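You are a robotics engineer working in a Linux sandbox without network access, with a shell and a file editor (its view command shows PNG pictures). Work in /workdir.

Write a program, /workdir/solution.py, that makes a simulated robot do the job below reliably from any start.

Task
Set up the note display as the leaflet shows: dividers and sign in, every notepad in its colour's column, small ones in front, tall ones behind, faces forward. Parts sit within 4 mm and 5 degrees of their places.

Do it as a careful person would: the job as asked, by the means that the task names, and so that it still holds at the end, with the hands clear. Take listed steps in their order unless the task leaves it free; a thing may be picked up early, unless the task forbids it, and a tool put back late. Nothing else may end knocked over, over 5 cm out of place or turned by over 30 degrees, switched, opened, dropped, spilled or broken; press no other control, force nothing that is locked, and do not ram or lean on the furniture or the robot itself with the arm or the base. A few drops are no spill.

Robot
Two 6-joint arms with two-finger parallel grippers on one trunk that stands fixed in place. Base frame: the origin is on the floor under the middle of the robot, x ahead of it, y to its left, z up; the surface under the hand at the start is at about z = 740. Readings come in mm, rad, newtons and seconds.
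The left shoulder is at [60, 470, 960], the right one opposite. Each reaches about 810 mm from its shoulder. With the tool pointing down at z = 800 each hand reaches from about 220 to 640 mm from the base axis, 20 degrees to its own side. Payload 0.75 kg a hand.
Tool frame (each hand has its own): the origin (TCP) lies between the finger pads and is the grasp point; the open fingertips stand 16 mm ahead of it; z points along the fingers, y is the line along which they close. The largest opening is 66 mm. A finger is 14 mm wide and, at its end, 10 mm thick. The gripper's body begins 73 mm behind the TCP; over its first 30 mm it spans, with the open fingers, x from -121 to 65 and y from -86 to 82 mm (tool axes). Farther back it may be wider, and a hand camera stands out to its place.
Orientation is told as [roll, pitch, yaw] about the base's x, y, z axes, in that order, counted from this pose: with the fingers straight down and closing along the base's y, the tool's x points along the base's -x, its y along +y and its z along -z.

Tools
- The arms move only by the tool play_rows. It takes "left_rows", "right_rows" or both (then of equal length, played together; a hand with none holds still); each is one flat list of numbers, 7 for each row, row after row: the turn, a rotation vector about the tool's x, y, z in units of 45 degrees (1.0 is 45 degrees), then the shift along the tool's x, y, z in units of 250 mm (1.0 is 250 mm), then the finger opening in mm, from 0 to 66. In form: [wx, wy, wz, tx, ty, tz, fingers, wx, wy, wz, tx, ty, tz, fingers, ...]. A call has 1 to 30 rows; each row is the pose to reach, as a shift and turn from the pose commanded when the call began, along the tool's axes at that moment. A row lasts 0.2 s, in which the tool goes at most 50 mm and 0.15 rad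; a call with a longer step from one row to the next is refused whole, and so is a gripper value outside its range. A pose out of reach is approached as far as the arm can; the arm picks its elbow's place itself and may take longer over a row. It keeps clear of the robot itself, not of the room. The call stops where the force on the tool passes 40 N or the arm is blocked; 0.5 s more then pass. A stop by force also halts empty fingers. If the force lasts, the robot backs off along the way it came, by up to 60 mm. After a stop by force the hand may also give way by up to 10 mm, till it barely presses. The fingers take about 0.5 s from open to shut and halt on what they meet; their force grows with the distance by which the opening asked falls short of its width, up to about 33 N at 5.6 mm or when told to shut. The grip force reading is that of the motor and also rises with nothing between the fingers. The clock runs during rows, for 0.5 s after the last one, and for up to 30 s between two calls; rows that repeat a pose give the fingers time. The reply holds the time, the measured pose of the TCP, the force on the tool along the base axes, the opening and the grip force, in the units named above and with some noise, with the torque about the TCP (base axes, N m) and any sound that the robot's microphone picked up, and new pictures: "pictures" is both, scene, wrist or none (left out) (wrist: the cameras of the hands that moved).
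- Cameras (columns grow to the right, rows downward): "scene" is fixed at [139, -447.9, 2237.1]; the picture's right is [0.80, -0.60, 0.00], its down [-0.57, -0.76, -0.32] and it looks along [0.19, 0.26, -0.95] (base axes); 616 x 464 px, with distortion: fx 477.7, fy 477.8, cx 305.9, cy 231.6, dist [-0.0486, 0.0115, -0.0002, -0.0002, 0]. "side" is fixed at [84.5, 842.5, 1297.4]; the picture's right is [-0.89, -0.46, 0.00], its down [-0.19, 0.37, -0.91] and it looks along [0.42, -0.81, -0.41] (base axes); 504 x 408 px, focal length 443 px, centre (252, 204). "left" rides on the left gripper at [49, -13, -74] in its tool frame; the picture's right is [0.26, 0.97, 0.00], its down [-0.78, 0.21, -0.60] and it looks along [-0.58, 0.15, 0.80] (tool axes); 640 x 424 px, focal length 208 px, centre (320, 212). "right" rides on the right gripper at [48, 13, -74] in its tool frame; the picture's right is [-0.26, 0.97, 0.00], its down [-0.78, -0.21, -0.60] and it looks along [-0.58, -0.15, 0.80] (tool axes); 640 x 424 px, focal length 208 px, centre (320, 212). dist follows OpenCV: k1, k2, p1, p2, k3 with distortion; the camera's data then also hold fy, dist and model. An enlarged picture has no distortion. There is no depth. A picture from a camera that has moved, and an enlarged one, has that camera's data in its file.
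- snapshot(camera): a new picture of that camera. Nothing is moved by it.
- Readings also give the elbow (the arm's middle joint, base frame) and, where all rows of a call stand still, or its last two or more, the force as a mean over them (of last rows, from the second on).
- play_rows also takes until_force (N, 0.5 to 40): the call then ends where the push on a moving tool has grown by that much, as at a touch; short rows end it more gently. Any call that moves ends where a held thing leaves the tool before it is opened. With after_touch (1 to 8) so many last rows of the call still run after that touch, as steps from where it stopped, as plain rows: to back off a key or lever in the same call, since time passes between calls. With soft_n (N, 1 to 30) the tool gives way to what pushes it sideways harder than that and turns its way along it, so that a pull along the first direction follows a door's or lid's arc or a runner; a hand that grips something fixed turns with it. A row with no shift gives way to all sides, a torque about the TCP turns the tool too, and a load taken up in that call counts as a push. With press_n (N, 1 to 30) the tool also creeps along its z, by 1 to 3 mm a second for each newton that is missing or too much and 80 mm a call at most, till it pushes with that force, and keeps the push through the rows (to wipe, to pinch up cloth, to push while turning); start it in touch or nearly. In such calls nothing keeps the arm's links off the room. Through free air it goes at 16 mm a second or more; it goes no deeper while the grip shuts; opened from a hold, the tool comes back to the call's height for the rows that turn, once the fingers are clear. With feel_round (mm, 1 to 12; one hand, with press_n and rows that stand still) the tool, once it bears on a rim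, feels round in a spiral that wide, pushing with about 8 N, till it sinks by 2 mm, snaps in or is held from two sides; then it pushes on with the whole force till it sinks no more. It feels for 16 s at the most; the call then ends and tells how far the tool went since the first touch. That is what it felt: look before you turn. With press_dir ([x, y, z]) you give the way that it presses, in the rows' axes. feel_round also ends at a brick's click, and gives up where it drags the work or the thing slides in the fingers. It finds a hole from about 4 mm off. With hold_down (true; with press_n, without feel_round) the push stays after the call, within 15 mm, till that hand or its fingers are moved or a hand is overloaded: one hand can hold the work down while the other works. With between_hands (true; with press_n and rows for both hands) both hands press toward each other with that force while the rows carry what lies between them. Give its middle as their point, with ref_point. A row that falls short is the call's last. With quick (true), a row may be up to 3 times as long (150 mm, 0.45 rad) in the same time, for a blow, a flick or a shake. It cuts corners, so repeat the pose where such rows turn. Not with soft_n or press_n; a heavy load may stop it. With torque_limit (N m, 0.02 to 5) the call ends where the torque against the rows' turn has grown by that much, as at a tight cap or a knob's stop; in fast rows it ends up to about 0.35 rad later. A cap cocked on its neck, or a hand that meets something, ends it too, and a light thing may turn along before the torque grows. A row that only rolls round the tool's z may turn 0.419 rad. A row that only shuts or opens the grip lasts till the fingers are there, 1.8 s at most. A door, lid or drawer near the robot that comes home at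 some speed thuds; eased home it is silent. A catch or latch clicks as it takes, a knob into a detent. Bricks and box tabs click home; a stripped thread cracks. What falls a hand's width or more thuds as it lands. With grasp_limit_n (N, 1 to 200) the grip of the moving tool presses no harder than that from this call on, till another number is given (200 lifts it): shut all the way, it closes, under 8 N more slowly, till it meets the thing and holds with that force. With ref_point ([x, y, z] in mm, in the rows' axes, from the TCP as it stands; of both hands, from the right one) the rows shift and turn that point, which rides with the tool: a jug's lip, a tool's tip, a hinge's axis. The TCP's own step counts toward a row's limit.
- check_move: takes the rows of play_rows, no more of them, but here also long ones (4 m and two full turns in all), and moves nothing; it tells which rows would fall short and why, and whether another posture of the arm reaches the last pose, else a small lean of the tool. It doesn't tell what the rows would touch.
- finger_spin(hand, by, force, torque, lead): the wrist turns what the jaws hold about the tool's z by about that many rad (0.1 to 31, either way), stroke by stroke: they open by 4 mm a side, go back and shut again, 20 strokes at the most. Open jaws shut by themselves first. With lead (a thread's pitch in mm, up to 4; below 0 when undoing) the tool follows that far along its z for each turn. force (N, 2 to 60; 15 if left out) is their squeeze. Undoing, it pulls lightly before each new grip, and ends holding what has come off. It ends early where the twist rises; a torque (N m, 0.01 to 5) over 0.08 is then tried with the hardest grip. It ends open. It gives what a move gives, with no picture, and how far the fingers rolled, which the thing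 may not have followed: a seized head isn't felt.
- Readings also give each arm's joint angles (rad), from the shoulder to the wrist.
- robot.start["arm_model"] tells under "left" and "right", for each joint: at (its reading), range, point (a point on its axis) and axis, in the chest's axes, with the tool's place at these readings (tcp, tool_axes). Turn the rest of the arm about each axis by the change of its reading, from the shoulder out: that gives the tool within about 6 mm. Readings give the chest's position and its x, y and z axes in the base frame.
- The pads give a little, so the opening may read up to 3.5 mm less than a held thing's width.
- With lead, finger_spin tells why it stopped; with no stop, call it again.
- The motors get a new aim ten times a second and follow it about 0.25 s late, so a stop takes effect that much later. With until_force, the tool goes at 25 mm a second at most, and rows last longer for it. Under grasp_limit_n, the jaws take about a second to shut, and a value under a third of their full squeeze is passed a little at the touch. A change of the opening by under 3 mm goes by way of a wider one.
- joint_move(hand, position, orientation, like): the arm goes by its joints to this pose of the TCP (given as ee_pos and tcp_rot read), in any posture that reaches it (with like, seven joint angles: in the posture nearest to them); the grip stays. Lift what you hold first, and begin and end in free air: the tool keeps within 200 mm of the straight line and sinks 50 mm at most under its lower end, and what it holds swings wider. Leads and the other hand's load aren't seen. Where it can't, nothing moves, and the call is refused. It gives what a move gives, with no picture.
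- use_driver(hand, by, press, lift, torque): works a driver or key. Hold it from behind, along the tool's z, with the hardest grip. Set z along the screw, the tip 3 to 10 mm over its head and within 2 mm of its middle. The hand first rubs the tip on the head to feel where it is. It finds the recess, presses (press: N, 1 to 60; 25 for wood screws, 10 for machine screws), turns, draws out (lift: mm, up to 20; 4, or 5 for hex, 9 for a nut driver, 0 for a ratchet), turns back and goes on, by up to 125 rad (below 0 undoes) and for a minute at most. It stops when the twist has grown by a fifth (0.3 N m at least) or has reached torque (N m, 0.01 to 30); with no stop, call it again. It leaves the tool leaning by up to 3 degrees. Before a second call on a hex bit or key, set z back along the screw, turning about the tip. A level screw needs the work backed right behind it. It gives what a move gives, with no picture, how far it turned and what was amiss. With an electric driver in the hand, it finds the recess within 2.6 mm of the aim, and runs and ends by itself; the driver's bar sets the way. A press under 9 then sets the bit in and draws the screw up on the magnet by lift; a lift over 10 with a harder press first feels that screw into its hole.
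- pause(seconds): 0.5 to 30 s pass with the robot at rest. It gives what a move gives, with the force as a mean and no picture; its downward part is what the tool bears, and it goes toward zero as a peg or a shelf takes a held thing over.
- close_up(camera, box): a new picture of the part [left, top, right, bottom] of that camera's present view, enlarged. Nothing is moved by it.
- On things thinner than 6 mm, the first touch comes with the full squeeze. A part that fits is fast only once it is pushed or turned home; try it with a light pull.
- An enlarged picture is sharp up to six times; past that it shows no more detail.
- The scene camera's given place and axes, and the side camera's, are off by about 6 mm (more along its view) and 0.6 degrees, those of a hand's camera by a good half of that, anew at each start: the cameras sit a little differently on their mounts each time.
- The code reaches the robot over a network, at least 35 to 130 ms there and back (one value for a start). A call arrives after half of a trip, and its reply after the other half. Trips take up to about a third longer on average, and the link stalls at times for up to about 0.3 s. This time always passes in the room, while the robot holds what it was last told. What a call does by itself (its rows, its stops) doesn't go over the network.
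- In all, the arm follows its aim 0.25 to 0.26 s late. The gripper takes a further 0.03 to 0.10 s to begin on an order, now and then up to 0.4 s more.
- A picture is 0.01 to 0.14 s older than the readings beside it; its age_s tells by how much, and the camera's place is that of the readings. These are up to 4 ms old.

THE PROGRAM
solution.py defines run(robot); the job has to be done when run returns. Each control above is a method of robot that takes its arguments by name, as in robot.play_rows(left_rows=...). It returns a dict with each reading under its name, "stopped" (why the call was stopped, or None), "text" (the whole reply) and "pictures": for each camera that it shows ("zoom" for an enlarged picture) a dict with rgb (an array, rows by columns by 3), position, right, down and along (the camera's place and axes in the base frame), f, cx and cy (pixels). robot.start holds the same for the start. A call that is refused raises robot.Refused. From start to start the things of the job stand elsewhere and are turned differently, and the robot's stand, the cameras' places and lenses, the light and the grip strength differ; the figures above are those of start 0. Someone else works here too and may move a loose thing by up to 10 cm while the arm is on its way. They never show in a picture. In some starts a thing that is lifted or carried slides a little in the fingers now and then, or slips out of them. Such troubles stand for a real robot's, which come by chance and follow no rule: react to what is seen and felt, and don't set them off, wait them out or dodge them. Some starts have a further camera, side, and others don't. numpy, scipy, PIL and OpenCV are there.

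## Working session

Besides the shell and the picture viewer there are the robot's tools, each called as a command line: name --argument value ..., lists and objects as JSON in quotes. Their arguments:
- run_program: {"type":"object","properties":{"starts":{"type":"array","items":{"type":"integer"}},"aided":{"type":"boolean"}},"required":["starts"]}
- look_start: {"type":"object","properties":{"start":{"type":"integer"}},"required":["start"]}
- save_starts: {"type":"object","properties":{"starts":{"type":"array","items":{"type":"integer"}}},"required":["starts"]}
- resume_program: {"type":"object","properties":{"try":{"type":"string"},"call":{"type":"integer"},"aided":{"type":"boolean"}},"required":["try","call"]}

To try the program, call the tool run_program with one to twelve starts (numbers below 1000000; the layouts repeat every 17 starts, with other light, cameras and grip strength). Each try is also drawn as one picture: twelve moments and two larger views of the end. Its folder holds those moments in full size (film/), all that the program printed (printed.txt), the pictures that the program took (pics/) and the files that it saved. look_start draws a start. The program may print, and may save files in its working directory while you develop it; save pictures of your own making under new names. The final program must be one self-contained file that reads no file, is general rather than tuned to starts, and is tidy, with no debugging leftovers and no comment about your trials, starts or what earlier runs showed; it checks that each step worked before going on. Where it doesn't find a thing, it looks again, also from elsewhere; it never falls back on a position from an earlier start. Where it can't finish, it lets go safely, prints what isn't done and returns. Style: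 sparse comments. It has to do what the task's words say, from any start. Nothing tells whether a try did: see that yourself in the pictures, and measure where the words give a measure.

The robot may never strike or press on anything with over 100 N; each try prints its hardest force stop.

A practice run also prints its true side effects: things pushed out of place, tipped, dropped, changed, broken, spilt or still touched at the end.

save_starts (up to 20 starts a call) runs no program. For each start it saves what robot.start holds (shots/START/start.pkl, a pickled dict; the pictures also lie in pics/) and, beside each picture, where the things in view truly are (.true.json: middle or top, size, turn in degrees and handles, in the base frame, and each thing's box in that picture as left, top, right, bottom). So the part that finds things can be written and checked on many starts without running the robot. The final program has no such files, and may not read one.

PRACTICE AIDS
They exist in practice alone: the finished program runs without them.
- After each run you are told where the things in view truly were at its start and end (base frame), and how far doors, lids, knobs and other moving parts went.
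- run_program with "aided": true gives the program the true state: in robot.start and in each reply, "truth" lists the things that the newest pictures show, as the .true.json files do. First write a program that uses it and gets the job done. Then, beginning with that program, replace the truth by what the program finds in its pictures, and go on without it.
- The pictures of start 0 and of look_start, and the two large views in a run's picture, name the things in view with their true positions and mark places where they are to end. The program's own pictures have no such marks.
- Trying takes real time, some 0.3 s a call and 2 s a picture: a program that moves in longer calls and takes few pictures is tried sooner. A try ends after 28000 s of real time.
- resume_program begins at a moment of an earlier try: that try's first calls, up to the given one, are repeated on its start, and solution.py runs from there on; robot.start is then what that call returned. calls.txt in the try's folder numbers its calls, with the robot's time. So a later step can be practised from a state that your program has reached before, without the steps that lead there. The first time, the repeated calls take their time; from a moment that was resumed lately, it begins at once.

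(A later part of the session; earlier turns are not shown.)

```bash
cd /workdir; cat src/f_world.py src/g_plan.py
```

```text
# ---------------------------------------------------------------- the table and what stands on it

class Part(Node):
    def __init__(self, kind, rack, x):
        super().__init__(shift(x, 0, 6), rack, SHAPES[kind])
        self.kind, self.rack, self.home, self.goal = kind, rack, self.T, None

    def near(self, T, degrees, mm):
        """Whether the part's turn and its middle are so near to those of this pose."""
        M, middle = inv(T) @ self.world(), (self.shape.lo + self.shape.hi) / 2
        return norm(rotvec(M)) < degrees * DEG and norm(apply(M, middle) - middle) < mm

    def seated(self):
        return self.parent is self.goal and self.near(self.goal.world(), 3.5, 3.6)

    def __str__(self):
        return f'{self.colour} {self.kind} notepad' if self.kind in ROWS else self.kind


def corners(xs, ys, zs):
    return np.array(list(itertools.product(xs, ys, zs)), float)


def match_colours(samples):
    """The order of the four colours that suits these four samples best, whatever the colour of the light."""
    seen = np.log(np.array(samples, float) + 5) @ CHROMA
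    meant = np.log([PAINT[c] for c in COLOURS]) @ CHROMA
    seen, meant = seen - seen.mean(0), meant - meant.mean(0)
    rated = sorted((-(seen * meant[list(p)]).sum() / (norm(seen) * norm(meant) + 1e-9), p) for p in itertools.permutations(range(4)))
    return [COLOURS[i] for i in rated[0][1]], -rated[0][0]


class World:
    def __init__(self, robot):
        self.robot = robot
        self.arms = self.left, self.right = Arm(robot, 'left'), Arm(robot, 'right')
        self.display = Node(np.eye(4), None, SHAPES['display'])
        self.racks, self.parts = [], []
        pads = [(kind, x) for kind, x in zip(np.repeat(['small', 'square', 'tall'], 2), range(-100, 101, 40))]
        for name, content in (('pad rack', pads), ('pad rack', pads), ('divider rack', [('divider', x) for x in (-30, 0, 30)]),
                              ('sign rack', [('sign', 0)])):
            self.racks.append(Node(np.eye(4), None, SHAPES[name]))
            self.parts += [Part(str(kind), self.racks[-1], x) for kind, x in content]
        self.room = [Node(np.eye(4), self.display, shape) for shape in ROOM] + [Node(np.eye(4), None, STAND)]
        self.scene = Node(np.eye(4))

    def other(self, arm):
        return self.left if arm is self.right else self.right

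    def things(self):
        return [self.display] + self.racks + self.parts

    def group(self, root):
        return [node for node in self.things() if node.under(root)]

    def bodies(self):
        return self.things() + self.left.bodies + self.right.bodies

    def park_pose(self, arm):
        return shift(130, -200 * arm.side, 1100) @ turn(z=60 * arm.side) @ pose(DOWN)

    def scene_view(self):
        picture = self.robot.snapshot(camera='scene')['pictures']['scene']
        if not self.scene.T[:3, 3].any():
            self.scene.T = camera_pose(picture)
        return View(picture, self.scene)

    def find(self, wide, root, view, xs, ys, yaws):
        """Finds a thing in a view; failing that, in new pictures of the patches around."""
        bodies = self.group(root)
        score, best = comb(view, root, bodies, xs, ys, yaws), root.T
        for dx, dy in ((0, 0), (0, 1), (0, -1), (-1, 0), (1, 0)):
            if score > .6:
                break
            at = np.add(xs, dx * 130), np.add(ys, dy * 130)
            again = close_view(self.robot, 'scene', wide, corners(at[0] + [-110, 110], at[1] + [-110, 110], (TABLE, TABLE + 120)))
            rating = comb(again, root, bodies, *at, yaws, count=8)
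            if rating > score + .03:
                score, best, view = rating, root.T, again
        root.T = best
        if score < .42:
            raise Trouble('a rack or the display was not found')
        return view

    def survey(self):
        for arm in self.arms:
            arm.jump(self.park_pose(arm))
        wide = self.scene_view()

        def patch(xs, ys):
            return close_view(self.robot, 'scene', wide, corners(xs, ys, (TABLE, TABLE + 120)))

        views = [self.find(wide, self.display, patch((320, 660), (-400, 120)), (380, 600), (-260, 20), range(-9, 10, 3))]
        x, y = self.display.T[:2, 3]
        left, right = patch((x - 210, x + 150), (y + 170, y + 500)), patch((x - 210, x + 180), (y - 530, y - 170))
        for rack, view, xs, ys, yaws in zip(self.racks, (left, right, right, left),
                                            ((-160, 60), (-160, 60), (-190, 150), (-160, 80)),
                                            ((220, 320), (-320, -220), (-490, -320), (320, 490)),
                                            (range(-12, 13, 3), range(-12, 13, 3), range(-142, -37, 4), range(45, 136, 3))):
            views.append(self.find(wide, rack, view, np.add(xs, x), np.add(ys, y), yaws))
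        self.name_colours(views[1:3])
        for root in [self.display] + self.racks:
            eye, p = self.scene.T[:3, 3], root.T[:3, 3]
            root.T = shift(*(p + (p - eye) * (TABLE - p[2]) / (p[2] - eye[2]))) @ turn(z=rotvec(root.T)[2] / DEG)
        free = [(self.scene, spread(.7, (7, 7, 12)))] + [(root, spread((0, 0, 3), (20, 20, 0))) for root in [self.display] + self.racks]
        fit = Fit(list(dict.fromkeys(views)), self.things(), free).refine((5, 4, 3), 7.)
        trace('survey', fit.score, [round(fit.share(self.group(r)), 2) for r in [self.display] + self.racks], self.display.T[:3, 3], fit.d[:6], [p.colour for p in self.parts[:12]])  # dev

    def assign(self, columns):
        """Gives each part its place and lists them in the leaflet's order."""
        order = []
        dividers = sorted((p for p in self.parts if p.kind == 'divider'), key=lambda p: -p.world()[1, 3])
        for part, y in zip(dividers, (PITCH, 0, -PITCH)):
            part.goal = Node(shift(-.6, y, 10.2) @ turn(z=-90), self.display)
            order.append(part)
        for kind, (x, z) in ROWS.items():
            for k, colour in enumerate(columns):
                part = next(p for p in self.parts if (p.kind, p.colour) == (kind, colour))
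                part.goal = Node(shift(x, (1.5 - k) * PITCH - .3 * np.sign(1.5 - k) * (k in (0, 3)), z), self.display)
                order.append(part)
        self.parts[-1].goal = Node(shift(77.3, 0, 154.8), self.display)
        return order + self.parts[-1:]

    def name_colours(self, views):
        for kind in ROWS:
            pads, samples = [p for p in self.parts if p.kind == kind], []
            for pad in pads:
                view, top = views[self.racks.index(pad.rack)], BLOCKS[kind]
                spots = np.vstack([corners((-3, -1), range(-32, 33, 4), [top]), corners([-4.7], range(-32, 33, 8), range(25, int(top), 5))])
                px = view.pixel(apply(pad.world(), spots))
                depth, body, solid, normal = cast(self.scene.T[:3, 3], view.rays(px), self.group(pad.rack))
                rgb = view.colours(px[(body == self.group(pad.rack).index(pad)) & (solid == 0)] if (solid == 0).sum() > 9 else px)
                samples.append(np.median(rgb[np.argsort(-rgb.max(1))[:max(8, len(rgb) // 2)]], 0))
            colours, rating = match_colours(samples)
            trace('colours', kind, colours, rating)  # dev
            for pad, colour in zip(pads, colours):
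                pad.colour = colour

    def calibrate(self, arm):
        """Finds from the fingers in its pictures how the hand's camera sits on its mount."""
        doubt = spread(.6, 4.)
        for opening in (66, 24):
            if arm.grip != opening:
                arm.squeeze(opening)
            view = arm.view()
            fit = Fit([view], arm.bodies, [(arm.camera, doubt)]).search()
            fit.views = [view, arm.view(apply(arm.tool.T, corners((-15, 15), (-opening / 2 - 18, opening / 2 + 18), (-20, 22))))]
            doubt = fit.refine((3, 3)).spread_of(arm.camera) * 1.5
            trace('mount', arm.hand, fit.score, deg(arm.camera.T), overlay('mount', fit.views[1], arm.bodies))  # dev
        arm.squeeze(0)
        arm.squeeze(0)
        arm.empty_force = arm.force
        trace('empty', arm.force, arm.opening)  # dev

    def align(self, arm, fixed, close):
        """Takes a hand's pictures and fits its pose to the things that stand still, if need be within a wider spread."""
        views, T, doubt, found = [arm.view()], arm.tool.T, arm.doubt(), []
        for L in (doubt, widened(doubt, spread(1.5, 5)), widened(doubt, spread(3, 10))):
            arm.tool.T = T
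            fit = Fit(views[:1], self.bodies(), [(arm.tool, L)], fixed)
            fit.search() if found or norm(L[:3]) > 2 * DEG else fit.refine((7, 4), 7.)
            if close is not None:
                fit.views = views = views[:1] + (views[1:] or [arm.view(close())])
                fit.refine((5, 3), 7.)
            found.append((fit.score - .04 * len(found), len(found), fit))
            if fit.score > .66:
                break
        if len(found) > 1: trace('  wider', arm.hand, [round(f[2].score, 2) for f in found])  # dev
        arm.tool.T = T
        return max(found)[2]

    def look(self, arms, part=None, doubt=None, close=None, starts=()):
        """Fits the hands' true poses, the racks and, within its spread of doubt about these starts, one part to new pictures."""
        before, state = [arm.tool.T for arm in arms], state_of(self)  # dev
        fixed = [node for node in self.things() if node is not part and not any(node is arm.held for arm in self.arms)]
        hands, bodies = [self.align(arm, fixed, close) for arm in arms], self.bodies()
        views, loose = [view for fit in hands for view in fit.views], [(part, doubt)] if part else []
        frames = [fit.free[0] for fit in hands] + [(rack, spread((0, 0, .3), (.8, .8, 0))) for rack in self.racks]
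        d = np.concatenate([fit.d for fit in hands] + [np.zeros(3 * len(self.racks))])
        scenery = Fit(views, bodies, frames, fixed)
        scenery.set(d)
        if part:
            own = best_fit(views, bodies, part, doubt, list(starts) or [part.T])
            d, part.T = np.r_[d, own.d], own.rest[0]
        scenery.set(scenery.d * 0)
        fit = Fit(views, bodies, frames + loose, self.things())
        fit.set(d)
        fit.refine((3,))
        fit.good = all(fit.share(fixed, arm.camera) > .48 for arm in arms)
        for arm, T in zip(arms, before):  # dev
            trace('  look', arm.hand, fit.share(fixed, arm.camera), deg(inv(T) @ arm.tool.T), [(round(fit.share([n], arm.camera), 2), deg(inv(fit.rest[-1]) @ n.T).round(1).tolist(), truth_error(n)) for n, L in loose], overlay(arm.hand, hands[arms.index(arm)].views[-1], self.bodies(), self.things()))  # dev
        remember(self, views, state, fit.free)  # dev
        if fit.good:
            for arm in arms:
                arm.learn(fit.spread_of(arm.tool))
        else:
            fit.set(fit.d * 0)
        return fit

    def read_labels(self, arm):
        """The colours of the columns, from the labels on the display's front."""
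        D = self.display.T
        view = arm.view(apply(D, corners([-76], (-180, 180), (0, 32))))
        samples = []
        for k in range(4):
            px = view.pixel(apply(D, corners([-76.3], np.arange(-34, 35, 2) + (1.5 - k) * PITCH, range(8, 27, 2))))
            rgb = view.colours(px)
            samples.append(np.median(rgb[np.argsort(-rgb.max(1))[:len(rgb) * 2 // 3]], 0))
        trace('labels', *match_colours(samples), overlay('labels', view, self.bodies(), self.things()))  # dev
        return match_colours(samples)


# ---------------------------------------------------------------- choosing the grasps

class Grasp:
    """The tool's pose in a part's frame, and the part's thickness there."""

    def __init__(self, arm, T, thick, cost=0.):
        self.arm, self.T, self.thick, self.cost = arm, T, thick, cost
        self.opening, self.parting = thick + (14 if thick < 2 else 11), thick + 8
        self.entry = self.exit = self.ending = None


def pinch(arm, tip, tilt, roll, thick, cost, lean=0.):
    """A grasp across the part's thickness; above 0 its tilt points the fingers along the part's y."""
    T = shift(*tip) @ turn(y=lean) @ turn(x=tilt) @ turn(z=roll) @ pose(DOWN) @ shift(z=-16)
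    return Grasp(arm, T, thick, cost)


def header_pinch(arm, part, y, tilt, roll, cost):
    (x0, z0), (x1, top) = HEADERS[part.kind]
    slope = (x1 - x0) / (top - z0)
    z = max(BLOCKS[part.kind] + 6 + 4 * abs(np.sin(tilt * DEG)), top - 8 - 18 * np.cos(tilt * DEG))
    return pinch(arm, (x0 + slope * (z - z0), y, z), tilt, roll, .5, cost, slope / DEG)


def usual_grasps(arm, part):
    """Grasps from above and from the arm's own side."""
    side, found = arm.side, []
    if part.kind == 'divider':
        for tilt, (y, z) in itertools.product(range(15, 56, 5), ((8, 77), (-12, 63), (-30, 52))):
            found.append(pinch(arm, (0, y, z), tilt, 90, 4.8, (8 - y) / 80))
    elif part.kind == 'sign':
        for tilt, y in itertools.product(range(10, 61, 10), (0, 25, 50)):
            found.append(pinch(arm, (0, -side * y, 60), side * tilt, side * 90, 4., 0))
    else:
        for tilt, y in itertools.product(range(0, 61, 10), (-10, 0, 10, 20)):
            found += [header_pinch(arm, part, -side * y, side * tilt, side * roll, .5 * (roll < 0))
                      for roll in ((90, -90) if tilt <= 20 else (90,))]
        for tilt, y in itertools.product(range(20, 61, 10), (8, 16, 22)):
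            found.append(pinch(arm, (0, -side * y, BLOCKS[part.kind] - 17), side * tilt, side * 90, 9.3, .1))
    for grasp in found:
        grasp.cost += .5 * (np.arccos(-grasp.T[2, 2]) / (60 * DEG)) ** 2 + .4 * (grasp.T[1, 3] / (.7 * part.shape.hi[1])) ** 2
    return found


def odd_grasps(arm, part):
    """Grasps from all round."""
    plate, found = part.shape.solids[0], []
    middle, rims = plate.points.mean(0), plate.planes[np.abs(plate.planes[:, 0]) < .5]
    for tilt in range(0, 360, 20):
        across, way = turn(x=tilt)[:3, 1], -turn(x=tilt)[:3, 2]
        for offset in np.abs((plate.points - middle) @ across).max() * np.array([-.55, 0, .55]):
            start, slope = middle + offset * across, rims[:, :3] @ way
            tip = start + way * (22 - ((rims[:, :3] @ start + rims[:, 3])[slope < -1e-6] / slope[slope < -1e-6]).min())
            if (rims[:, :3] @ tip + rims[:, 3]).max() < -8:
                cost = .8 + (norm(tip - middle) / 60) ** 2
                found += [pinch(arm, tip, tilt, roll, 2 * plate.points[:, 0].max() + .1, cost) for roll in (90, -90)]
    if part.kind in ROWS:
        found += [header_pinch(arm, part, y, tilt, roll, 1.2)
                  for y, tilt, roll in itertools.product((-20, 0, 20), range(-60, 61, 20), (90, -90))]
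    return found


def tight(room, wanted=9.):
    return np.inf if room < 0 else 6 * (max(0, wanted - room) / wanted) ** 2


class Planner:
    def __init__(self, world):
        self.world = world

    def obstacles(self, part):
        return [node for node in self.world.things() if node is not part] + self.world.room

    def cost(self, grasp, part, W, lift, opening):
        """How awkward it is to hold the part so at this pose and straight above it."""
        arm, T = grasp.arm, W @ grasp.T
        stretch = max(arm.joints.stretch(raised(T, h)) for h in (0, lift))
        if stretch > 605:
            return np.inf
        hand = arm.ghost(T, opening)
        room = min(clearance(hand, self.obstacles(part), 10), clearance(hand[:1], [Node(W, None, part.shape)], 10) + 6)
        return tight(room) + .5 * (max(0, stretch - 555) / 20) ** 2

    def strain(self, grasp, W, lift):
        """How near the arm comes to a straight elbow or wrist, at this pose of the part and straight above it."""
        postures = [grasp.arm.best_posture(raised(W @ grasp.T, h)) for h in (0, lift)]
        if any(q is None for q in postures) or postures[0][4] * postures[1][4] < 0 and abs(postures[0][3]) < 1.2:
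            return np.inf
        return max(8 * max(0, 1 - abs(q[4]) / .35) ** 2 + 12 * max(0, 1 - (q[2] - .2) / .8) ** 2 for q in postures)

    def picking(self, grasp, part):
        """The cost of taking the part so where it is. Sets the ways in and out."""
        W, arm = part.world(), grasp.arm
        cost = self.cost(grasp, part, W, 50, grasp.opening)
        if np.isfinite(cost):
            cost += self.strain(grasp, W, 50)
        grasp.entry, grasp.exit = UP, 45 * UP
        if part.parent is part.rack or not np.isfinite(cost):
            return cost
        T, obstacles, back = W @ grasp.T, self.obstacles(part), -(W @ grasp.T)[:3, 2]
        ways = [way / norm(way) for way in (UP, back, UP + back, W[:3, 2], W[:3, 0] + UP, UP - W[:3, 0]) if way[2] > .1]
        rooms = [min(clearance(arm.ghost(shift(*way * d) @ T, grasp.opening), obstacles, 10) for d in (15, 32, 55))
                 if abs(way @ T[:3, 1]) < .1 and way @ back > .4 else -1 for way in ways]
        grasp.entry, cost = ways[np.argmax(rooms)], cost + tight(max(rooms)) / 2
        options = []
        for way in ways:
            rooms = []
            while len(rooms) < 11 and (len(rooms) < 4 or rooms[-1] < 9):
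                M = shift(*way * 11 * (len(rooms) + 1))
                rooms.append(clearance(arm.ghost(M @ T, grasp.thick) + [Node(M @ W, None, part.shape)], obstacles, 10))
            far = arm.joints.stretch(M @ T) > 605
            options.append((max(0, -min(rooms)) + .3 * max(0, 5 - rooms[-1]) + 1 - way[2] + 5 * far, len(options), M[:3, 3]))
        grasp.exit = min(options)[2]
        return cost + min(options)[0]

    def putting(self, grasp, part):
        """The least cost of letting go at the part's place. Sets the part's pose for it, in the place's frame."""
        options, lift = [], MOUTHS[part.kind][0] + 10
        most = {'tall': 2, 'square': 3.5, 'small': 4.5}.get(part.kind, 0)
        for height, lean, cost in ((1.5, 0, 0), (4, 0, .4), (2.5, .55, .6), (7, 0, 1.2), (4, 1, 1.6), (7, .55, 1.8), (7, 1, 2.4)):
            if not options or min(options)[0] > cost:
                E = shift(z=height) @ turn(y=-lean * most)
                options.append((cost + self.cost(grasp, part, part.goal.world() @ E, lift, grasp.parting), len(options), E))
        cost, i, grasp.ending = min(options)
        return cost + self.strain(grasp, part.goal.world() @ grasp.ending, lift) if np.isfinite(cost) else cost

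    def meeting(self, part, give, take):
        """The cost of passing the part on between these grasps, and its pose for that."""
        a, b = give.arm.ghost(give.T, give.opening + 6), take.arm.ghost(take.T, take.opening + 6)
        cost = tight(clearance(a, b, 24) - 6, 18.)
        if not np.isfinite(cost):
            return cost, None
        left, right = (g.T[:3, 2] for g in sorted((give, take), key=lambda g: g.arm.side))
        level, options = inv(aimed(-left - right, right - left, (0, 0, 0))), []
        if norm(rotvec(level)) < 21 * DEG:
            level = np.eye(4)
        for x, y, z, roll, pitch in itertools.product((-135, -100), (-60, -20, 20), (245, 285), (0, -20, 20), (0, -30, 30)):
            W = (shift(self.world.display.T[0, 3] + x, y, TABLE + z) @ turn(x=roll) @ turn(y=pitch) @ level
                 @ shift(*-(give.T + take.T)[:3, 3] / 2))
            stretch = max(g.arm.joints.stretch(W @ g.T) for g in (give, take))
            extra = (max(0, stretch - 520) / 30) ** 2 + .3 * (z > 245) + .1 * (x < -100) + .7 * bool(roll) + .7 * bool(pitch)
            options.append((extra, len(options), W))
        best = np.inf, None
        for extra, i, W in sorted(options)[:40:1 if level[2, 2] > .999 else 2]:
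            if cost + extra >= best[0]:
                break
            extra += sum(max(self.strain(g, W @ g.T @ shift(z=z) @ inv(g.T), 0) for z in (0, -55)) for g in (give, take))
            bodies = [Node(W, None, part.shape)] + [n for g in (give, take) for n in g.arm.ghost(W @ g.T, g.opening)]
            if cost + extra < best[0] and clearance(bodies, self.obstacles(part)) > 20:
                best = cost + extra, W
        return best

    def chain(self, part, grasps, held):
        """The cheapest run of grasps from picking to putting. The costs are only worked out where they may matter."""
        own = np.array([g.cost for g in grasps])
        first, last, known = np.where(np.arange(len(own)) > 0, np.inf, 0) if held else own.copy(), 0 * own, {}
        ways, tips, sides = (np.array(v) for v in zip(*((g.T[:3, 2], apply(g.T, (0, 0, 8)), g.arm.side) for g in grasps)))
        angle = np.arccos(np.clip(ways @ ways.T, -1, 1)) / DEG
        links = np.where((sides[:, None] != sides) & (np.abs(angle - 105) < 56) & (norm(tips[:, None] - tips, axis=2) > 20),
                         3 + own + (np.maximum(0, np.abs(angle - 100) - 25) / 25) ** 2, np.inf)
        last[[apply(g.T, (0, 0, -60))[2] < .75 * part.shape.hi[2] for g in grasps]] = np.inf
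        while sum(len(key) == 3 for key in known) < 150:
            to_go = [last]
            for _ in range(3):
                to_go.append((links + to_go[-1]).min(1))
            passes, i = divmod((first + to_go).argmin(), len(own))
            total, run = first[i] + to_go[passes][i], [i]
            if total > 40:
                break
            for k in reversed(range(passes)):
                run.append((links[run[-1]] + to_go[k]).argmin())
            if not held and ('pick', i) not in known:
                first[i] += known.setdefault(('pick', i), self.picking(grasps[i], part))
            elif ('put', run[-1]) not in known:
                last[run[-1]] += known.setdefault(('put', run[-1]), self.putting(grasps[run[-1]], part))
            else:
                new = next(((a, b) for a, b in zip(run, run[1:]) if ('pass', a, b) not in known), None)
                if new is None:
                    return total, [grasps[k] for k in run], [known['pass', a, b][1] for a, b in zip(run, run[1:])]
                links[new] += known.setdefault(('pass', *new), self.meeting(part, *(grasps[k] for k in new)))[0]
        return np.inf, None, None

    def plan(self, part):
        """The grasps to take the part through, from the present one if it is held, and its poses for passing it on."""
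        held = [Grasp(arm, inv(part.T), arm.opening + .3) for arm in self.world.arms if arm.held is part]
        grasps, best = held + [g for arm in self.world.arms for g in usual_grasps(arm, part)], (np.inf,)
        if part.parent is not None:
            best = self.chain(part, grasps, held)
        if best[0] > 13:
            best = min(best, self.chain(part, grasps + [g for arm in self.world.arms for g in odd_grasps(arm, part)], held),
                       key=lambda b: b[0])
        if not np.isfinite(best[0]):
            raise Trouble(f'no grasp found for the {part}')
        trace('PLAN', part, best[0], *[describe(g) for g in best[1]], deg(best[1][-1].ending)[[1, 5]], *[W[:3, 3] for W in best[2]])  # dev
        return best[1:]

    def post(self, arm, target, normal, busy):
        """A pose from which this hand's camera sees a face at the target well, clear of the busy bodies."""
        options, obstacles = [], self.obstacles(None) + busy
        for heading, dip, distance in itertools.product(range(5, 66, 15), range(25, 56, 10), (240, 290, 340, 400)):
            frame = turn(z=heading * arm.side) @ turn(y=dip)
            T = shift(*target) @ frame @ shift(-distance) @ turn(y=14 - 90) @ pose(DOWN) @ shift(-48, 0, 74)
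            cost = 4 * (1 - abs(frame[:3, 0] @ normal)) ** 2 + distance / 300 + (max(0, arm.joints.stretch(T) - 540) / 30) ** 2
            options.append((cost + norm(gap(arm.tool.T, T) * WEIGHTS) / 2000, len(options), T))
        best = np.inf, None
        for cost, i, T in sorted(options):
            if cost >= best[0]:
                break
            q = arm.best_posture(T)
            if q is not None:
                cost += tight(clearance(arm.ghost_at(q), obstacles, 60) - 20, 40.) + 3 * max(0, 1 - q[4] / .35)
                best = min(best, (cost, T), key=lambda o: o[0])
        trace('  post', arm.hand, best[0], target, best[1][:3, 3] if best[1] is not None else None)  # dev
        if best[1] is None:
            raise Trouble('no place found to watch from')
        return best[1]

    def route(self, arm, T):
        """Postures that take the hand, with what it holds, through free air to this pose."""
        goal = arm.best_posture(T)
        if goal is None:
            goal = arm.posture(T)
        obstacles = self.obstacles(arm.held) + self.world.other(arm).bodies
        ends = [(q, clearance(arm.ghost_at(q), obstacles)) for q in (arm.q, goal)]

        def spare(q):
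            wanted = min(22, *(room - 2 + 50 * np.abs(q - end).max() for end, room in ends))
            return clearance(arm.ghost_at(q), obstacles) - wanted

        def weakest(stops, bound):
            """The least room to spare on the way through these postures, with the leg and the posture that have it."""
            worst = np.inf, 0, stops[0]
            for leg, (a, b) in enumerate(zip(stops, stops[1:])):
                steps = np.linspace(a, b, int(np.abs(b - a).max() / .035) + 3)
                for q in steps[np.argsort(np.arange(len(steps)) % 4, kind='stable')]:
                    worst = min(worst, (spare(q), leg, q), key=lambda w: w[0])
                    if worst[0] <= bound:
                        return worst
            return worst

        def lifted(q, height):
            T = raised(arm.true_pose(q), height)
            out = apply(T, arm.joints.wrist) - arm.joints.shoulder
            return arm.posture(shift(*(-out[:2] * max(0, norm(out) - 585) / norm(out[:2]) * 1.1)) @ T, q)

        def choose(options, best):
            for stops in options:
                if best[0] < 0:
                    best = max(best, (*weakest(stops, best[0]), stops), key=lambda b: b[0])
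            return best

        best = choose(([arm.q] + [lifted(q, h) for q, h in ((arm.q, up), (goal, down)) if h] + [goal]
                       for up, down in ((0, 0), (0, 40), (40, 40), (90, 40), (40, 90), (100, 100), (150, 100), (100, 150))), (-np.inf,))
        first = best[0]  # dev
        for repair in range(8):
            least, leg, q, stops = best
            if least >= 0:
                break
            ways = [UP, UP + [-1, 0, 0], [-1, 0, 0], UP + [0, 1, 0], UP + [0, -1, 0], [0, 1, 0], [0, -1, 0], UP + [1, 0, 0]]
            vias = (arm.joints.displaced(q, np.multiply(way, far)) for far in (15, 35, 70, 120, 180) for way in ways)
            legs = choose(([stops[leg], via, stops[leg + 1]] for via in vias if spare(via) >= 0), (least + .5, 0, q, None))[3]
            if legs is None:
                break
            best = choose([stops[:leg] + legs + stops[leg + 2:]], (-np.inf,))
        trace('  route', arm.hand, first, repair, best[0], len(best[3]), np.array([e[1] for e in ends]))  # dev
        if best[0] < -4 and clearance(arm.ghost_at(best[2]), obstacles) < 8:
            raise Trouble('no free way found')
        return arm.swing(*best[3][1:])
```

```bash
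cd /workdir; cat src/h_job.py; echo ------; sed -n '180,240p' src_v2/h_job.py; echo ------; cat src/t_drop.py; echo -----; cat src/y_dev.py; cat dr2.py; cat tr.sh
```

```text
# ---------------------------------------------------------------- the job

def around(part, low=None, high=None, margin=14):
    lo, hi = part.shape.lo, part.shape.hi
    zs = lo[2] - margin if low is None else low, hi[2] + margin / 2 if high is None else high
    return lambda: apply(part.world(), corners((-margin, margin), (lo[1] - margin, hi[1] + margin), zs))


class Job:
    def __init__(self, robot):
        self.world = World(robot)
        self.planner = Planner(self.world)

    def travel(self, arm, T):
        if not arm.follow(self.planner.route(arm, T)):
            raise Trouble('the arm was stopped on its way')
        trace('  arrived', arm.hand, deg(inv(T) @ arm.tool.T), arm.q)  # dev

    def rest(self, arm):
        T = shift(270, -270 * arm.side, 1060) @ turn(x=25 * arm.side) @ turn(z=70 * arm.side) @ pose(DOWN)
        if norm(gap(arm.tool.T, T)[3:]) > 30:
            self.travel(arm, T)

    def make_way(self, arm, *poses):
        """Sends the other hand away if it is near these poses."""
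        other = self.world.other(arm)
        if other.held is None and min(norm(gap(other.tool.T, T)[3:]) for T in poses) < 380:
            self.rest(other)

    def watch(self, arm, target, normal, busy):
        arm.grip = 66.
        self.travel(arm, self.planner.post(arm, target, normal, busy))
        if not any(self.world.look([arm]).good for _ in range(2)):
            raise Trouble('the display is not in sight')

    def look_at_held(self, arms, low=None, high=None, moved=False):
        """Finds how the part lies in the first hand. That hand sees it edge on, so only a second one tells it all."""
        part = arms[0].held
        before, close = part.T, around(part, low, high)
        grip = apply(inv(before), (0, 0, 6))
        if len(arms) == 1:
            if self.world.look(arms, part, spread((.3, .7, .7), (.4, .3, 1), grip), close).share([part]) < .6:
                part.T = before
            return
        usual = spread((2, 1.2, 1), (.5, 2, 2), grip) if moved else spread((1, .7, .7), (.4, 1, 1), grip)
        swung = [before @ shift(*grip) @ turn(x=angle) @ shift(*-grip) for angle in range(-96, 97, 12)]
        for doubt, region, starts, enough in ((usual, close, [before], .66), (spread((5, 1.5, 1.5), (.7, 7, 8), grip), close, [before], .66),
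                                              (spread((5, 2, 2), (1, 7, 8), grip), around(part, margin=45), swung, .5)):
            part.T = before
            fit = self.world.look(arms, part, doubt, region, starts)
            if fit.good and fit.share([part], arms[1].camera) > enough:
                return
        part.T = before
        raise Lost(f'the {part} is not seen in the hand')

    def check_grasp(self, grasp, part):
        change = untwist(part.T @ grasp.T)
        trace('INHAND', grasp.arm.force, deg(inv(grasp.T) @ inv(part.T)))  # dev
        if norm(change[:3]) > 5 * DEG or norm(change[3:]) > 6:
            raise Trouble(f'the {part} has slid in the fingers')

    def close_in(self, arms, part, grasp, back, doubt):
        """Brings the open fingers from a little way off to their place on the part, and shuts them."""
        arm = grasp.arm

        def goal(distance=0):
            return shift(*back * distance) @ part.world() @ grasp.T

        arm.grip = grasp.opening
        self.travel(arm, goal(55))
        for _ in range(3):
            before = inv(arm.tool.T) @ goal()
            fit = self.world.look(arms, part, doubt, around(part))
            if not fit.good or fit.share([part], arm.camera) < .42:
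                raise Trouble(f'the {part} is not where it was')
            change = gap(before, inv(arm.tool.T) @ goal())
            arm.line(goal(36))
            if norm(change[3:]) < 3 and norm(change[:3]) < 2 * DEG:
                break
        across = np.abs(goal()[:3, 1]) ** 2
        arm.settle(goal(36), (0, 0, 16), 3 - 1.5 * across, 1.5, 2)
        arm.line(goal(2), step=12)
        arm.settle(goal(), (0, 0, 10), 1.4 - .6 * across, .8, 4)
        arm.squeeze(0)
        trace('CLOSED', part, arm.opening, arm.force, deg(inv(goal()) @ arm.tool.T))  # dev
        if abs(arm.opening - grasp.thick) > 1.8 or not arm.grips():
            raise Trouble(f'the fingers did not shut on the {part} as they should')
        off = untwist(inv(grasp.T) @ inv(part.world()) @ arm.tool.T) * [0, 1, 0, 1, 0, 1]
        part.parent, part.T, arm.held = arm.tool, inv(grasp.T @ twist(off)), part

    def pick(self, part, grasp):
        """Takes the part and draws it straight out of its slot, or away from what it leans on."""
        arm, racked = grasp.arm, part.parent is part.rack
        self.make_way(arm, part.world() @ grasp.T, arm.tool.T)
        doubt = spread((.3, 1.5, .7), (1, .7, .3)) if racked else spread(1, 1, part.shape.hi[2] / 2 * UP)
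        self.close_in([arm], part, grasp, grasp.entry, doubt)
        within = (.7, 1.2, 5) if part.kind in ROWS else (1.2, .7, 5)
        for height in (11, 24, 45) if racked else ():
            def goal():
                return raised(part.rack.T @ part.home, height) @ inv(part.T)

            arm.line(goal(), step=4)
            if height == 11:
                self.look_at_held([arm])
            if height < 45:
                arm.settle(goal(), part.T[:3, 3], within, 1., 3, touching=height < 20)
        if not racked:
            arm.line(shift(*grasp.exit) @ arm.tool.T, step=5, touching=True)
        self.look_at_held([arm])

    def pass_on(self, part, give, take, spot):
        giver, taker = give.arm, take.arm
        self.make_way(giver, spot @ give.T)
        self.travel(giver, spot @ inv(part.T))
        self.watch(taker, apply(spot, (0, 0, part.shape.hi[2] / 2)), spot[:3, 0], giver.ghost_at(giver.q))
        self.look_at_held([giver, taker], moved=True)
        self.check_grasp(give, part)
        self.close_in([taker, giver], part, take, -(part.world() @ take.T)[:3, 2], spread((.3, .7, .7), (.5, .4, .7), give.T[:3, 3]))
        giver.held = None
        giver.squeeze(give.opening + 6)
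        giver.line(giver.tool.T @ shift(z=-75), step=15)

    def put(self, part, grasp):
        arm, E, (first, last) = grasp.arm, grasp.ending, MOUTHS[part.kind]
        arms = [arm, self.world.other(arm)]
        forward = turn(z=90) if part.kind == 'divider' else np.eye(4)

        def goal(height, x=0.):
            return part.goal.world() @ forward @ shift(x, 0, height - E[2, 3]) @ inv(forward) @ E @ inv(part.T)

        def height():
            return apply(inv(part.goal.world()), part.world()[:3, 3])[2]

        def edge(y=0):
            return apply(part.T, (0, y, 0))

        def descend(to, x, point, within, degrees):
            arm.nudge(goal(to, x), edge(point), within, degrees, touching=True)
            trace('  DOWN', to, deg(inv(part.goal.world() @ forward) @ part.world() @ forward))  # dev
            return height() < to + 3.5

        if part.kind in ROWS:
            stages = [(first, -3.5, 0, (2, 1, 3), .8), (last, .3, 0, (.7, 1.2, 2.5), .7)]
        elif part.kind == 'divider':
            stages = [(rim, x, point, within, (.7, .7, .3)) for rim, x, point, within in (
                (first, -3, 50, (1.5, .3, 2.5)), (58.8, -3, 10, (1.5, .5, 3)), (38.9, -3, -30, (1.5, .5, 3)), (last, 0, -60, (.6, .5, 3)))]
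        else:
            stages = [(first, 0, 0, (.4, .6, 2.5), (.5, .7, .2))]
        self.make_way(arm, goal(0), arm.tool.T)
        self.travel(arm, goal(first + 24, -5))
        G = part.goal.world()
        self.watch(arms[1], raised(G, first)[:3, 3], G[:3, 0], arm.ghost_at(arm.q) + arm.ghost_at(arm.posture(goal(0))))
        self.look_at_held(arms, -40, moved=True)
        self.check_grasp(grasp, part)
        for rim, x, point, within, degrees in stages:
            for attempt in range(6):
                if height() > rim + 9:
                    arm.line(goal(rim + 5, min(x, -2.5) if part.kind in ROWS else x), step=8, touching=rim < first)
                arm.settle(goal(rim + 4, x), edge(point), within, degrees, 2, touching=rim < first)
                self.look_at_held(arms, -25, 45)
                arm.settle(goal(rim + 4, x), edge(point), within, degrees, 4, touching=rim < first)
                if descend(rim - 7, x, point, within, degrees):
                    break
                self.look_at_held(arms, -25, 45, moved=True)
                trace('BLOCKED', rim, deg(inv(part.goal.world() @ forward) @ part.world() @ forward))  # dev
                if height() < rim - 2.8:
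                    break
                arm.line(goal(rim + 5, x), step=8, touching=True)
            else:
                raise Trouble(f'the {part} does not go in')
        descend(E[2, 3], 0, 0, (1, 1, 2), .7)
        self.look_at_held(arms, 0)
        trace('RELEASE', deg(inv(part.goal.world()) @ part.world()))  # dev
        if height() > min(E[2, 3] + 5, last - 3):
            raise Trouble(f'the {part} does not go in')
        arm.held = None
        arm.squeeze(grasp.parting)
        part.parent, part.T = part.goal, np.eye(4)
        arm.line(raised(arm.tool.T, 45), step=12)
        fit = self.world.look(arms, part, spread((1, 3, 1), (1.5, 1.5, 3)), around(part, 0))
        trace('PLACED', part, fit.share([part]), deg(part.T))  # dev
        if fit.share([part]) < .55 or not part.seated():
            raise Trouble(f'the {part} does not stand right')
------
        arm = self.world.left if part.rack.T[1, 3] > self.world.display.T[1, 3] else self.world.right
        part.parent, part.T = part.rack, part.home
        self.watch(arm, apply(part.world(), (0, 0, 60)), part.world()[:3, 0], self.world.other(arm).bodies)
        fit = self.world.look([arm], part, spread((1, 4, 1), (1.5, 1.5, 1)), around(part, 0, part.shape.hi[2], 40))
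        if fit.share([part]) < .55:
            part.T = shift(z=-500)  # dev
            raise Trouble(f'the {part} was lost')

    def do(self, part):
        for _ in range(4):
            give, take, E, spot = self.planner.plan(part)
            try:
                self.pick(part, give)
                if spot is not None:
                    self.pass_on(part, give, take, spot)
                return self.put(part, take, E)
            except Lost as lost:
                trace('LOST', lost, [(a.force, a.opening) for a in self.world.arms], deg(inv(part.rack.T @ part.home) @ part.world()), TRUTH['n'])  # dev
                self.seek(part)
        raise Trouble(f'the {part} could not be held')

    def run(self):
        world, readings = self.world, []
        world.survey()
        for arm in world.arms:
            world.calibrate(arm)
        for arm in world.arms:
            D = world.display.T
            self.watch(arm, apply(D, (-76, -40 * arm.side, 17)), D[:3, 0], world.other(arm).bodies)
            readings.append(world.read_labels(arm))
            self.rest(arm)
        for part in world.assign(max(readings, key=lambda r: r[1])[0]):
            try:
                self.do(part)
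            except Trouble as trouble:
                trace('TROUBLE', trouble, TRUTH['n'])  # dev
                print('Not done:', trouble)
                if any(arm.held for arm in world.arms):
                    return
            trace('clock', world.robot.pause(seconds=.5)['clock'], 'cpu', time.process_time(), 'call', TRUTH['n'])  # dev
        for arm in world.arms:
            self.rest(arm)


def run(robot):
    robot = Spy(robot)  # dev
    try:
        Job(robot).run()
    except Trouble as trouble:
        print('Not done:', trouble)
        trace('TROUBLE', trouble)  # dev
    dump()  # dev
------

    def park(self):
        for arm in self.world.arms:
            arm.grip = 66.
            self.travel(arm, self.world.park_pose(arm))

    def run(self):
        world = self.world
        world.survey()
        for arm in world.arms:
            world.calibrate(arm)
        for arm in world.arms:
            D = world.display.T
            self.watch(arm, apply(D, (-76, -40 * arm.side, 17)), D[:3, 0], world.other(arm).bodies)
            self.rest(arm)
        order = world.assign(COLOURS)
        rng = np.random.default_rng(int(abs(world.racks[0].T[0, 3]) * 10))
        log = []
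        for k in (0, 3 + rng.integers(4), 7 + rng.integers(4), 11 + rng.integers(4), 15, 3 + rng.integers(4), 7 + rng.integers(4)):
            part = order[k]
            if part.parent is not part.rack: continue
            try:
                grasps, spots = self.planner.plan(part)
                arm = grasps[0].arm
                try:
                    self.pick(part, grasps[0])
                    T = spots[0] if spots else raised(part.goal.world(), MOUTHS[part.kind][0] + 24)
                    path = self.planner.route(arm, T @ inv(part.T))
                    arm.follow(path[:max(1, int(len(path) * rng.uniform(.1, 1)))])
                except Lost as e:
                    trace('LOST', e)
                W = part.world(); arm.held = None
                arm.squeeze(12); arm.line(raised(arm.tool.T, 30))
                part.parent, part.T = None, shift(z=-900)
                self.park()
                TRUTH['log'] = []
                wide = world.scene_view()
                views = [close_view(world.robot, 'scene', wide, corners(W[0, 3] + np.array([-170, 170]), W[1, 3] + np.array([-170, 170]), (TABLE, TABLE + 100)))]
                cands = [t for t in TRUTH['log'][0] if part.kind in t['name'] and not any(norm(np.array(t['centre']) - c) < 15 for c in
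                         [apply(p.world(), (0, 0, p.shape.hi[2] / 2)) for p in world.parts] + [x[2]['centre'] for x in log])]
                t = min(cands, key=lambda t: norm(t['centre'][:2] - W[:2, 3]))
                c = np.array(t['centre'])
                trace('DROP', part, W[:3, 3], t)
                for a in world.arms:
                    try:
                        self.watch(a, c, UP, world.other(a).bodies)
                        fit = world.look([a], close=lambda: c + corners((-90, 90), (-90, 90), (-40, 60)))
                        views += fit.views
                    except Trouble as e:
                        trace('TROUBLE', e)
                remember(world, views, state_of(world))
                log.append((len(STATES) - 1, world.parts.index(part), t, W))
                pickle.dump(log, open('drops.pkl', 'wb')); dump()
                for a in world.arms: self.rest(a)
            except Trouble as e:
                trace('TROUBLE', e)
                for a in world.arms: a.held = None
                part.parent, part.T = None, shift(z=-900)


def run(robot):
    robot = Spy(robot)
    Job(robot).run()
    dump()
-----


import time, pickle, os
np.set_printoptions(suppress=True, linewidth=200)
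T00 = time.process_time()
LOGF = open('trace.txt', 'w') if os.path.basename(os.getcwd()) != 'workdir' else None
def trace(*a):
    a = [str(x).replace("np.float64", "") if isinstance(x, list) else x for x in a]
    print(file=LOGF, flush=True, *[np.round(x, 1).tolist() if isinstance(x, np.ndarray) else round(float(x), 2) if isinstance(x, (float, np.floating)) else x for x in a])
def deg(T):
    return untwist(T) * np.repeat([1 / DEG, 1], 3)
SHOT = [0]
def overlay(tag, view, bodies, only=None, sc=1.5):
    im = (255 * (np.clip(view.image[:, :, ::-1], 0, 255) / 255) ** .7).astype(np.uint8); im = cv2.resize(im, None, fx=sc, fy=sc, interpolation=cv2.INTER_CUBIC)
    m = Marks(view, bodies, 5, only)
    if len(m.px):
        o, w = m.edges(3); ok = ((np.abs(o) < 1.2) & (w > .1)).any(1)
        for p, k in zip(m.px, ok): cv2.circle(im, tuple(int(v) for v in np.round(((p + .5) * sc - .5) * 16)), 14, (0, 255, 0) if k else (0, 0, 255), -1, cv2.LINE_AA, 4)
    SHOT[0] += 1; os.makedirs('ov', exist_ok=True); cv2.putText(im, '%d %s' % (SHOT[0], tag), (5, 18), 0, .6, (0, 255, 255), 1, cv2.LINE_AA)
    cv2.imwrite('ov/%03d.jpg' % SHOT[0], im)
    return SHOT[0]
MOVES = []
TRUTH = {}
class Spy:
    def __init__(self, robot): self._r = robot; TRUTH['n'] = 0
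    def __getattr__(self, name):
        f = getattr(self._r, name)
        if name in ('start', 'Refused'): return f
        def call(**k):
            r = f(**k); TRUTH['n'] += 1
            if name in ('snapshot', 'close_up'): TRUTH['pics'] = TRUTH.get('pics', 0) + 1
            if r.get('truth'):
                t = r['truth']; t = t['things'] if isinstance(t, dict) else t
                if name == 'snapshot' and k.get('camera') == 'scene' or 'pictures' in r and r['pictures']: TRUTH.setdefault('log', []).append(t)
            return r
        return call
def truth_error(node):
    if 'log' not in TRUTH or not hasattr(node, 'kind'): return ''
    c = apply(node.world(), [{'tall': .1, 'square': 0, 'small': 0}.get(node.kind, 0), 0, {'tall': 66.2, 'square': 50.3, 'small': 37.7, 'divider': 59, 'sign': 42.3}[node.kind]])
    D = node.goal.parent.T
    c = c - D[:3, 3] + [round((D[0, 3] - 25) / 50) * 50 + 25, round((D[1, 3] + 90) / 50) * 50 - 90, 740]
    for t in TRUTH['log'][:-5:-1]:
        d = [c - x['centre'] for x in t if node.kind in x['name']]
        if d and min(map(norm, d)) < 25: return 'T' + str(min(d, key=norm).round(1).tolist())
    return 'T?'
def dump():
    pickle.dump(MOVES, open('moves.pkl', 'wb')); pickle.dump(STATES, open('states.pkl', 'wb'))
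STATES = []
def all_nodes(w):
    return [w.scene] + w.things() + [p.goal for p in w.parts] + [n for a in w.arms for n in a.bodies + [a.camera]]
def state_of(w):
    N = all_nodes(w)
    return [None if n is None else (n.T.copy(), None if n.parent is None else N.index(n.parent), n.colour) for n in N]
def remember(w, views, before, free=()):
    N = all_nodes(w)
    STATES.append(dict(shot=SHOT[0], call=TRUTH.get('n'), views=[(v.n, N.index(v.camera)) for v in views], before=before, after=state_of(w),
                       free=[(N.index(n), L) for n, L in free], truth=TRUTH.get('log', [])[-len(views):], held=[a.held and N.index(a.held) for a in w.arms]))
def describe(g):
    z = g.T[:3, 2]
    return '|%s tilt %d lean %d roll %d th %.1f at %s' % (g.arm.hand[0], round(np.arctan2(z[1], -z[2]) / DEG), round(np.arcsin(z[0]) / DEG), np.sign(g.T[0, 1]), g.thick, apply(g.T, (0, 0, 16)).round().astype(int).tolist())
exec(open('/workdir/dr.py').read().split("if __name__")[0])
def trace(*a): pass
ims=[]; sel=list(map(int,sys.argv[1:]))
for n,(st,w,views,part,t,W) in enumerate(drops('019',(2,3,4,6))):
    if sel and n not in sel: continue
    t0=time.time(); c=np.array(t['centre'])
    known=[b for b in w.bodies() if b is not part]+w.room[:1]
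    stuffs=sorted(set(skin(part)[2]))
    clues=[Clues(v,known,stuffs) for v in views[:1]+views[2::2]]
    area,spot=clues[0].spot(list(range(len(stuffs))))
    near=spot if spot is not None and norm(spot-c)<70 else c+10
    found=outlines(part,clues,stuffs,near); t1=time.time()
    part.parent=None
    mid=(part.shape.lo+part.shape.hi)/2
    fit=best_fit(views[:1]+views[2::2],w.bodies(),part,spread(3,3,mid),found)
    k=[i for i,T in enumerate(found) if T is fit.rest[0] or np.allclose(T,fit.rest[0])]
    e=apply(part.T,mid)-c; tilt=np.degrees(np.arccos(part.T[2,2]))
    print(n,part.kind,len(clues),'area',round(area),'spot',None if spot is None else round(norm(spot-c)),'| start',k,'share',round(fit.share([part]),2),'err',e.round(),'tilt',round(tilt),t['tilt'],'t',round(t1-t0,1),round(time.time()-t1,1))
    if sel:
        for cl in clues:
            ims.append(cv2.resize(draw(cl.view,w.bodies(),1,[part]),(350,250),interpolation=cv2.INTER_AREA))
            m=np.zeros(cl.maps.shape[1:]+(3,)); m[...,1]=cl.maps[0]; m[...,2]=cl.maps[-1]; m[...,0]=cl.maps.mean(0)
            ims.append(cv2.resize(((m+1)*127).astype(np.uint8),(350,250)))
        while len(ims)%6: ims.append(np.zeros((250,350,3),np.uint8))
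if ims: mont(ims,'v/m.png',6,.66)
#!/bin/bash
# usage: tr.sh run start [tail lines]
tail -n ${3:-30} runs/$1_start$2/trace.txt | sed 's/ flip False//g; s/ notepad//; s/-0\.0\b/0/g; s/\b0\.0\b/0/g; s/\.0\b//g; s/\b0\./\./g; s/, / /g; s/[()]//g; s/'"'"'//g' | cut -c1-${4:-170}
```

```bash
cd /workdir; cat dr.py; cat rp.py | head -50; sed -n '170,180p' src_v2/h_job.py; ls runs | tail -30; cat sim.py
```

```text
import sys; sys.path.insert(0,'/workdir')
exec(open('/workdir/rp.py').read())
def drops(run,starts):
    for st in starts:
        r=Run(run,st)
        for i,k,t,W in pickle.load(open(r.dir+'/drops.pkl','rb')):
            w,views,free=r.get(i); yield st,w,views,w.parts[k],t,W
if __name__=='__main__':
    ims=[]
    for st,w,views,part,t,W in drops('019',(2,3,4,6)):
        v=views[0]; px=v.pixel(np.array([t['centre']]))[0].astype(int)
        im=(255*(np.clip(v.image[:,:,::-1],0,255)/255)**.7).astype(np.uint8); im=np.pad(im,((140,140),(140,140),(0,0)))
        px=np.clip(px,0,v.size)
        c=im[px[1]+40:px[1]+240,px[0]+40:px[0]+240].copy(); cv2.putText(c,f'{len(ims)} s{st} {part.kind} h{W[2,3]-740:.0f} t{t["tilt"]}',(2,12),0,.42,(0,255,255),1); ims.append(c)
    mont(ims,'v/m.png',7)
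"""offline replay of logged looks"""
import sys; sys.path.insert(0,'/workdir')
import json,glob,re
for f in ('a_geom','b_model','c_vision','c_search','d_kin','e_arm','f_world','g_plan','h_job','y_dev'): exec(open(f'/workdir/src/{f}.py').read())
from mont import mont
def load(path):
    c=json.load(open(path[:-4]+'.json')); c['rgb']=cv2.imread(path)[:,:,::-1]; return c
class Run:
    def __init__(s,run,st):
        s.dir=f'/workdir/runs/{run}_start{st}'; s.st=st
        s.states=pickle.load(open(s.dir+'/states.pkl','rb'))
        s.files=sorted((f for f in glob.glob(s.dir+'/pics/*.png') if not os.path.basename(f).startswith('000')),key=lambda f:int(os.path.basename(f).split('_')[0]))
    def index(s,shot): return next(i for i,x in enumerate(s.states) if x['shot']>=shot)
    def get(s,i,which='after'):
        class R: start=pickle.load(open(f'/workdir/shots/{s.st%17}/start.pkl','rb'))
        w=World(R); x=s.states[i]; st=x[which]
        for p in w.parts: p.goal=Node(np.eye(4))
        N=all_nodes(w)
        for n,e in zip(N,st):
            if e is not None: n.T,n.parent,n.colour=e[0].copy(),None if e[1] is None else N[e[1]],e[2]
        for a,h in zip(w.arms,x['held']): a.held=N[h] if h else None
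        views=[View(load(s.files[k]),N[c]) for k,c in x['views']]
        return w,views,[(N[k],L) for k,L in x['free']]
def draw(view,bodies,sc=1,only=None,gamma=.7,spacing=4):
    im=(255*(np.clip(view.image[:,:,::-1],0,255)/255)**gamma).astype(np.uint8); im=cv2.resize(im,None,fx=sc,fy=sc,interpolation=cv2.INTER_CUBIC)
    m=Marks(view,bodies,spacing,only)
    if len(m.px):
        o,w=m.edges(3); ok=((np.abs(o)<1.2)&(w>.1)).any(1)
        for p,k in zip(m.px,ok): cv2.circle(im,tuple(int(v) for v in np.round(((p+.5)*sc-.5)*16)),13,(0,255,0) if k else (0,0,255),-1,cv2.LINE_AA,4)
    return im
        for arm in self.world.arms:
            arm.held = None
            if arm.grip < 20:
                arm.squeeze(16)
                arm.line(raised(arm.tool.T, 30))
        W = part.world()
        for arm in self.world.arms:
            self.rest(arm)
        scene = self.world.scene_view()  # dev
        overlay('lost', close_view(self.world.robot, 'scene', scene, apply(W, corners((-150, 150), (-150, 150), (-100, 50)))), self.world.bodies(), [part])  # dev
        arm = self.world.left if part.rack.T[1, 3] > self.world.display.T[1, 3] else self.world.right
008_start13
008_start14
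008_start15
008_start16
008_start17
008_start18
008_start19
009_start0
010_start4
011_start0
011_start5
012_start0
012_start2
012_start5
013_start0
014_start5
015_start5
016_start5
017_start1
017_start3
018_start0
018_start1
018_start2
018_start3
018_start5
018_start7
019_start2
019_start3
019_start4
019_start6
"""offline: a World built from truth, for planner tests"""
import sys; sys.path.insert(0,'/workdir')
import json,glob
for f in ('a_geom','b_model','c_vision','c_search','d_kin','e_arm','f_world','g_plan','y_dev'): exec(open(f'/workdir/src/{f}.py').read())
src=open('/workdir/dev.py').read(); exec(src[src.index('def truth'):src.index('def world')])
def make(st):
    class R: start=pickle.load(open(f'/workdir/shots/{st%17}/start.pkl','rb'))
    w=World(R); tr=truth(st); D=pickle.load(open('/workdir/D.pkl','rb'))[st%17]
    w.display.T=shift(round((D[0,3]-25)/50)*50+25,round((D[1,3]+90)/50)*50-90,740)
    for r,n in zip(w.racks,'LRVS'): r.T=tr[n]
    for p,c in zip(w.parts,'pink blue green yellow blue pink yellow green pink blue green yellow'.split()): p.colour=c
    return w
if __name__=='__main__':
  for st in map(int,sys.argv[1:]):
    w=make(st); P=Planner(w); print('start',st,w.display.T[:2,3])
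    for part in w.assign(COLOURS):
        t=time.time()
        try:
            gs,spots=P.plan(part); take=gs[-1]; E=take.ending
            a=take.arm; G=part.goal.world()@E
            a.held=None; a.grip=take.opening
            busy=[n for h in (0,MOUTHS[part.kind][0]+18) for n in a.ghost_at(a.best_posture(raised(G@take.T,min(h,MOUTHS[part.kind][0]+10))))]
            P.post(w.other(a),raised(G,MOUTHS[part.kind][0])[:3,3],G[:3,0],busy)
        except Trouble as e: print('TROUBLE',e)
        part.parent,part.T=part.goal,np.eye(4)
        if time.time()-t>3: print('   slow',round(time.time()-t,1))
```

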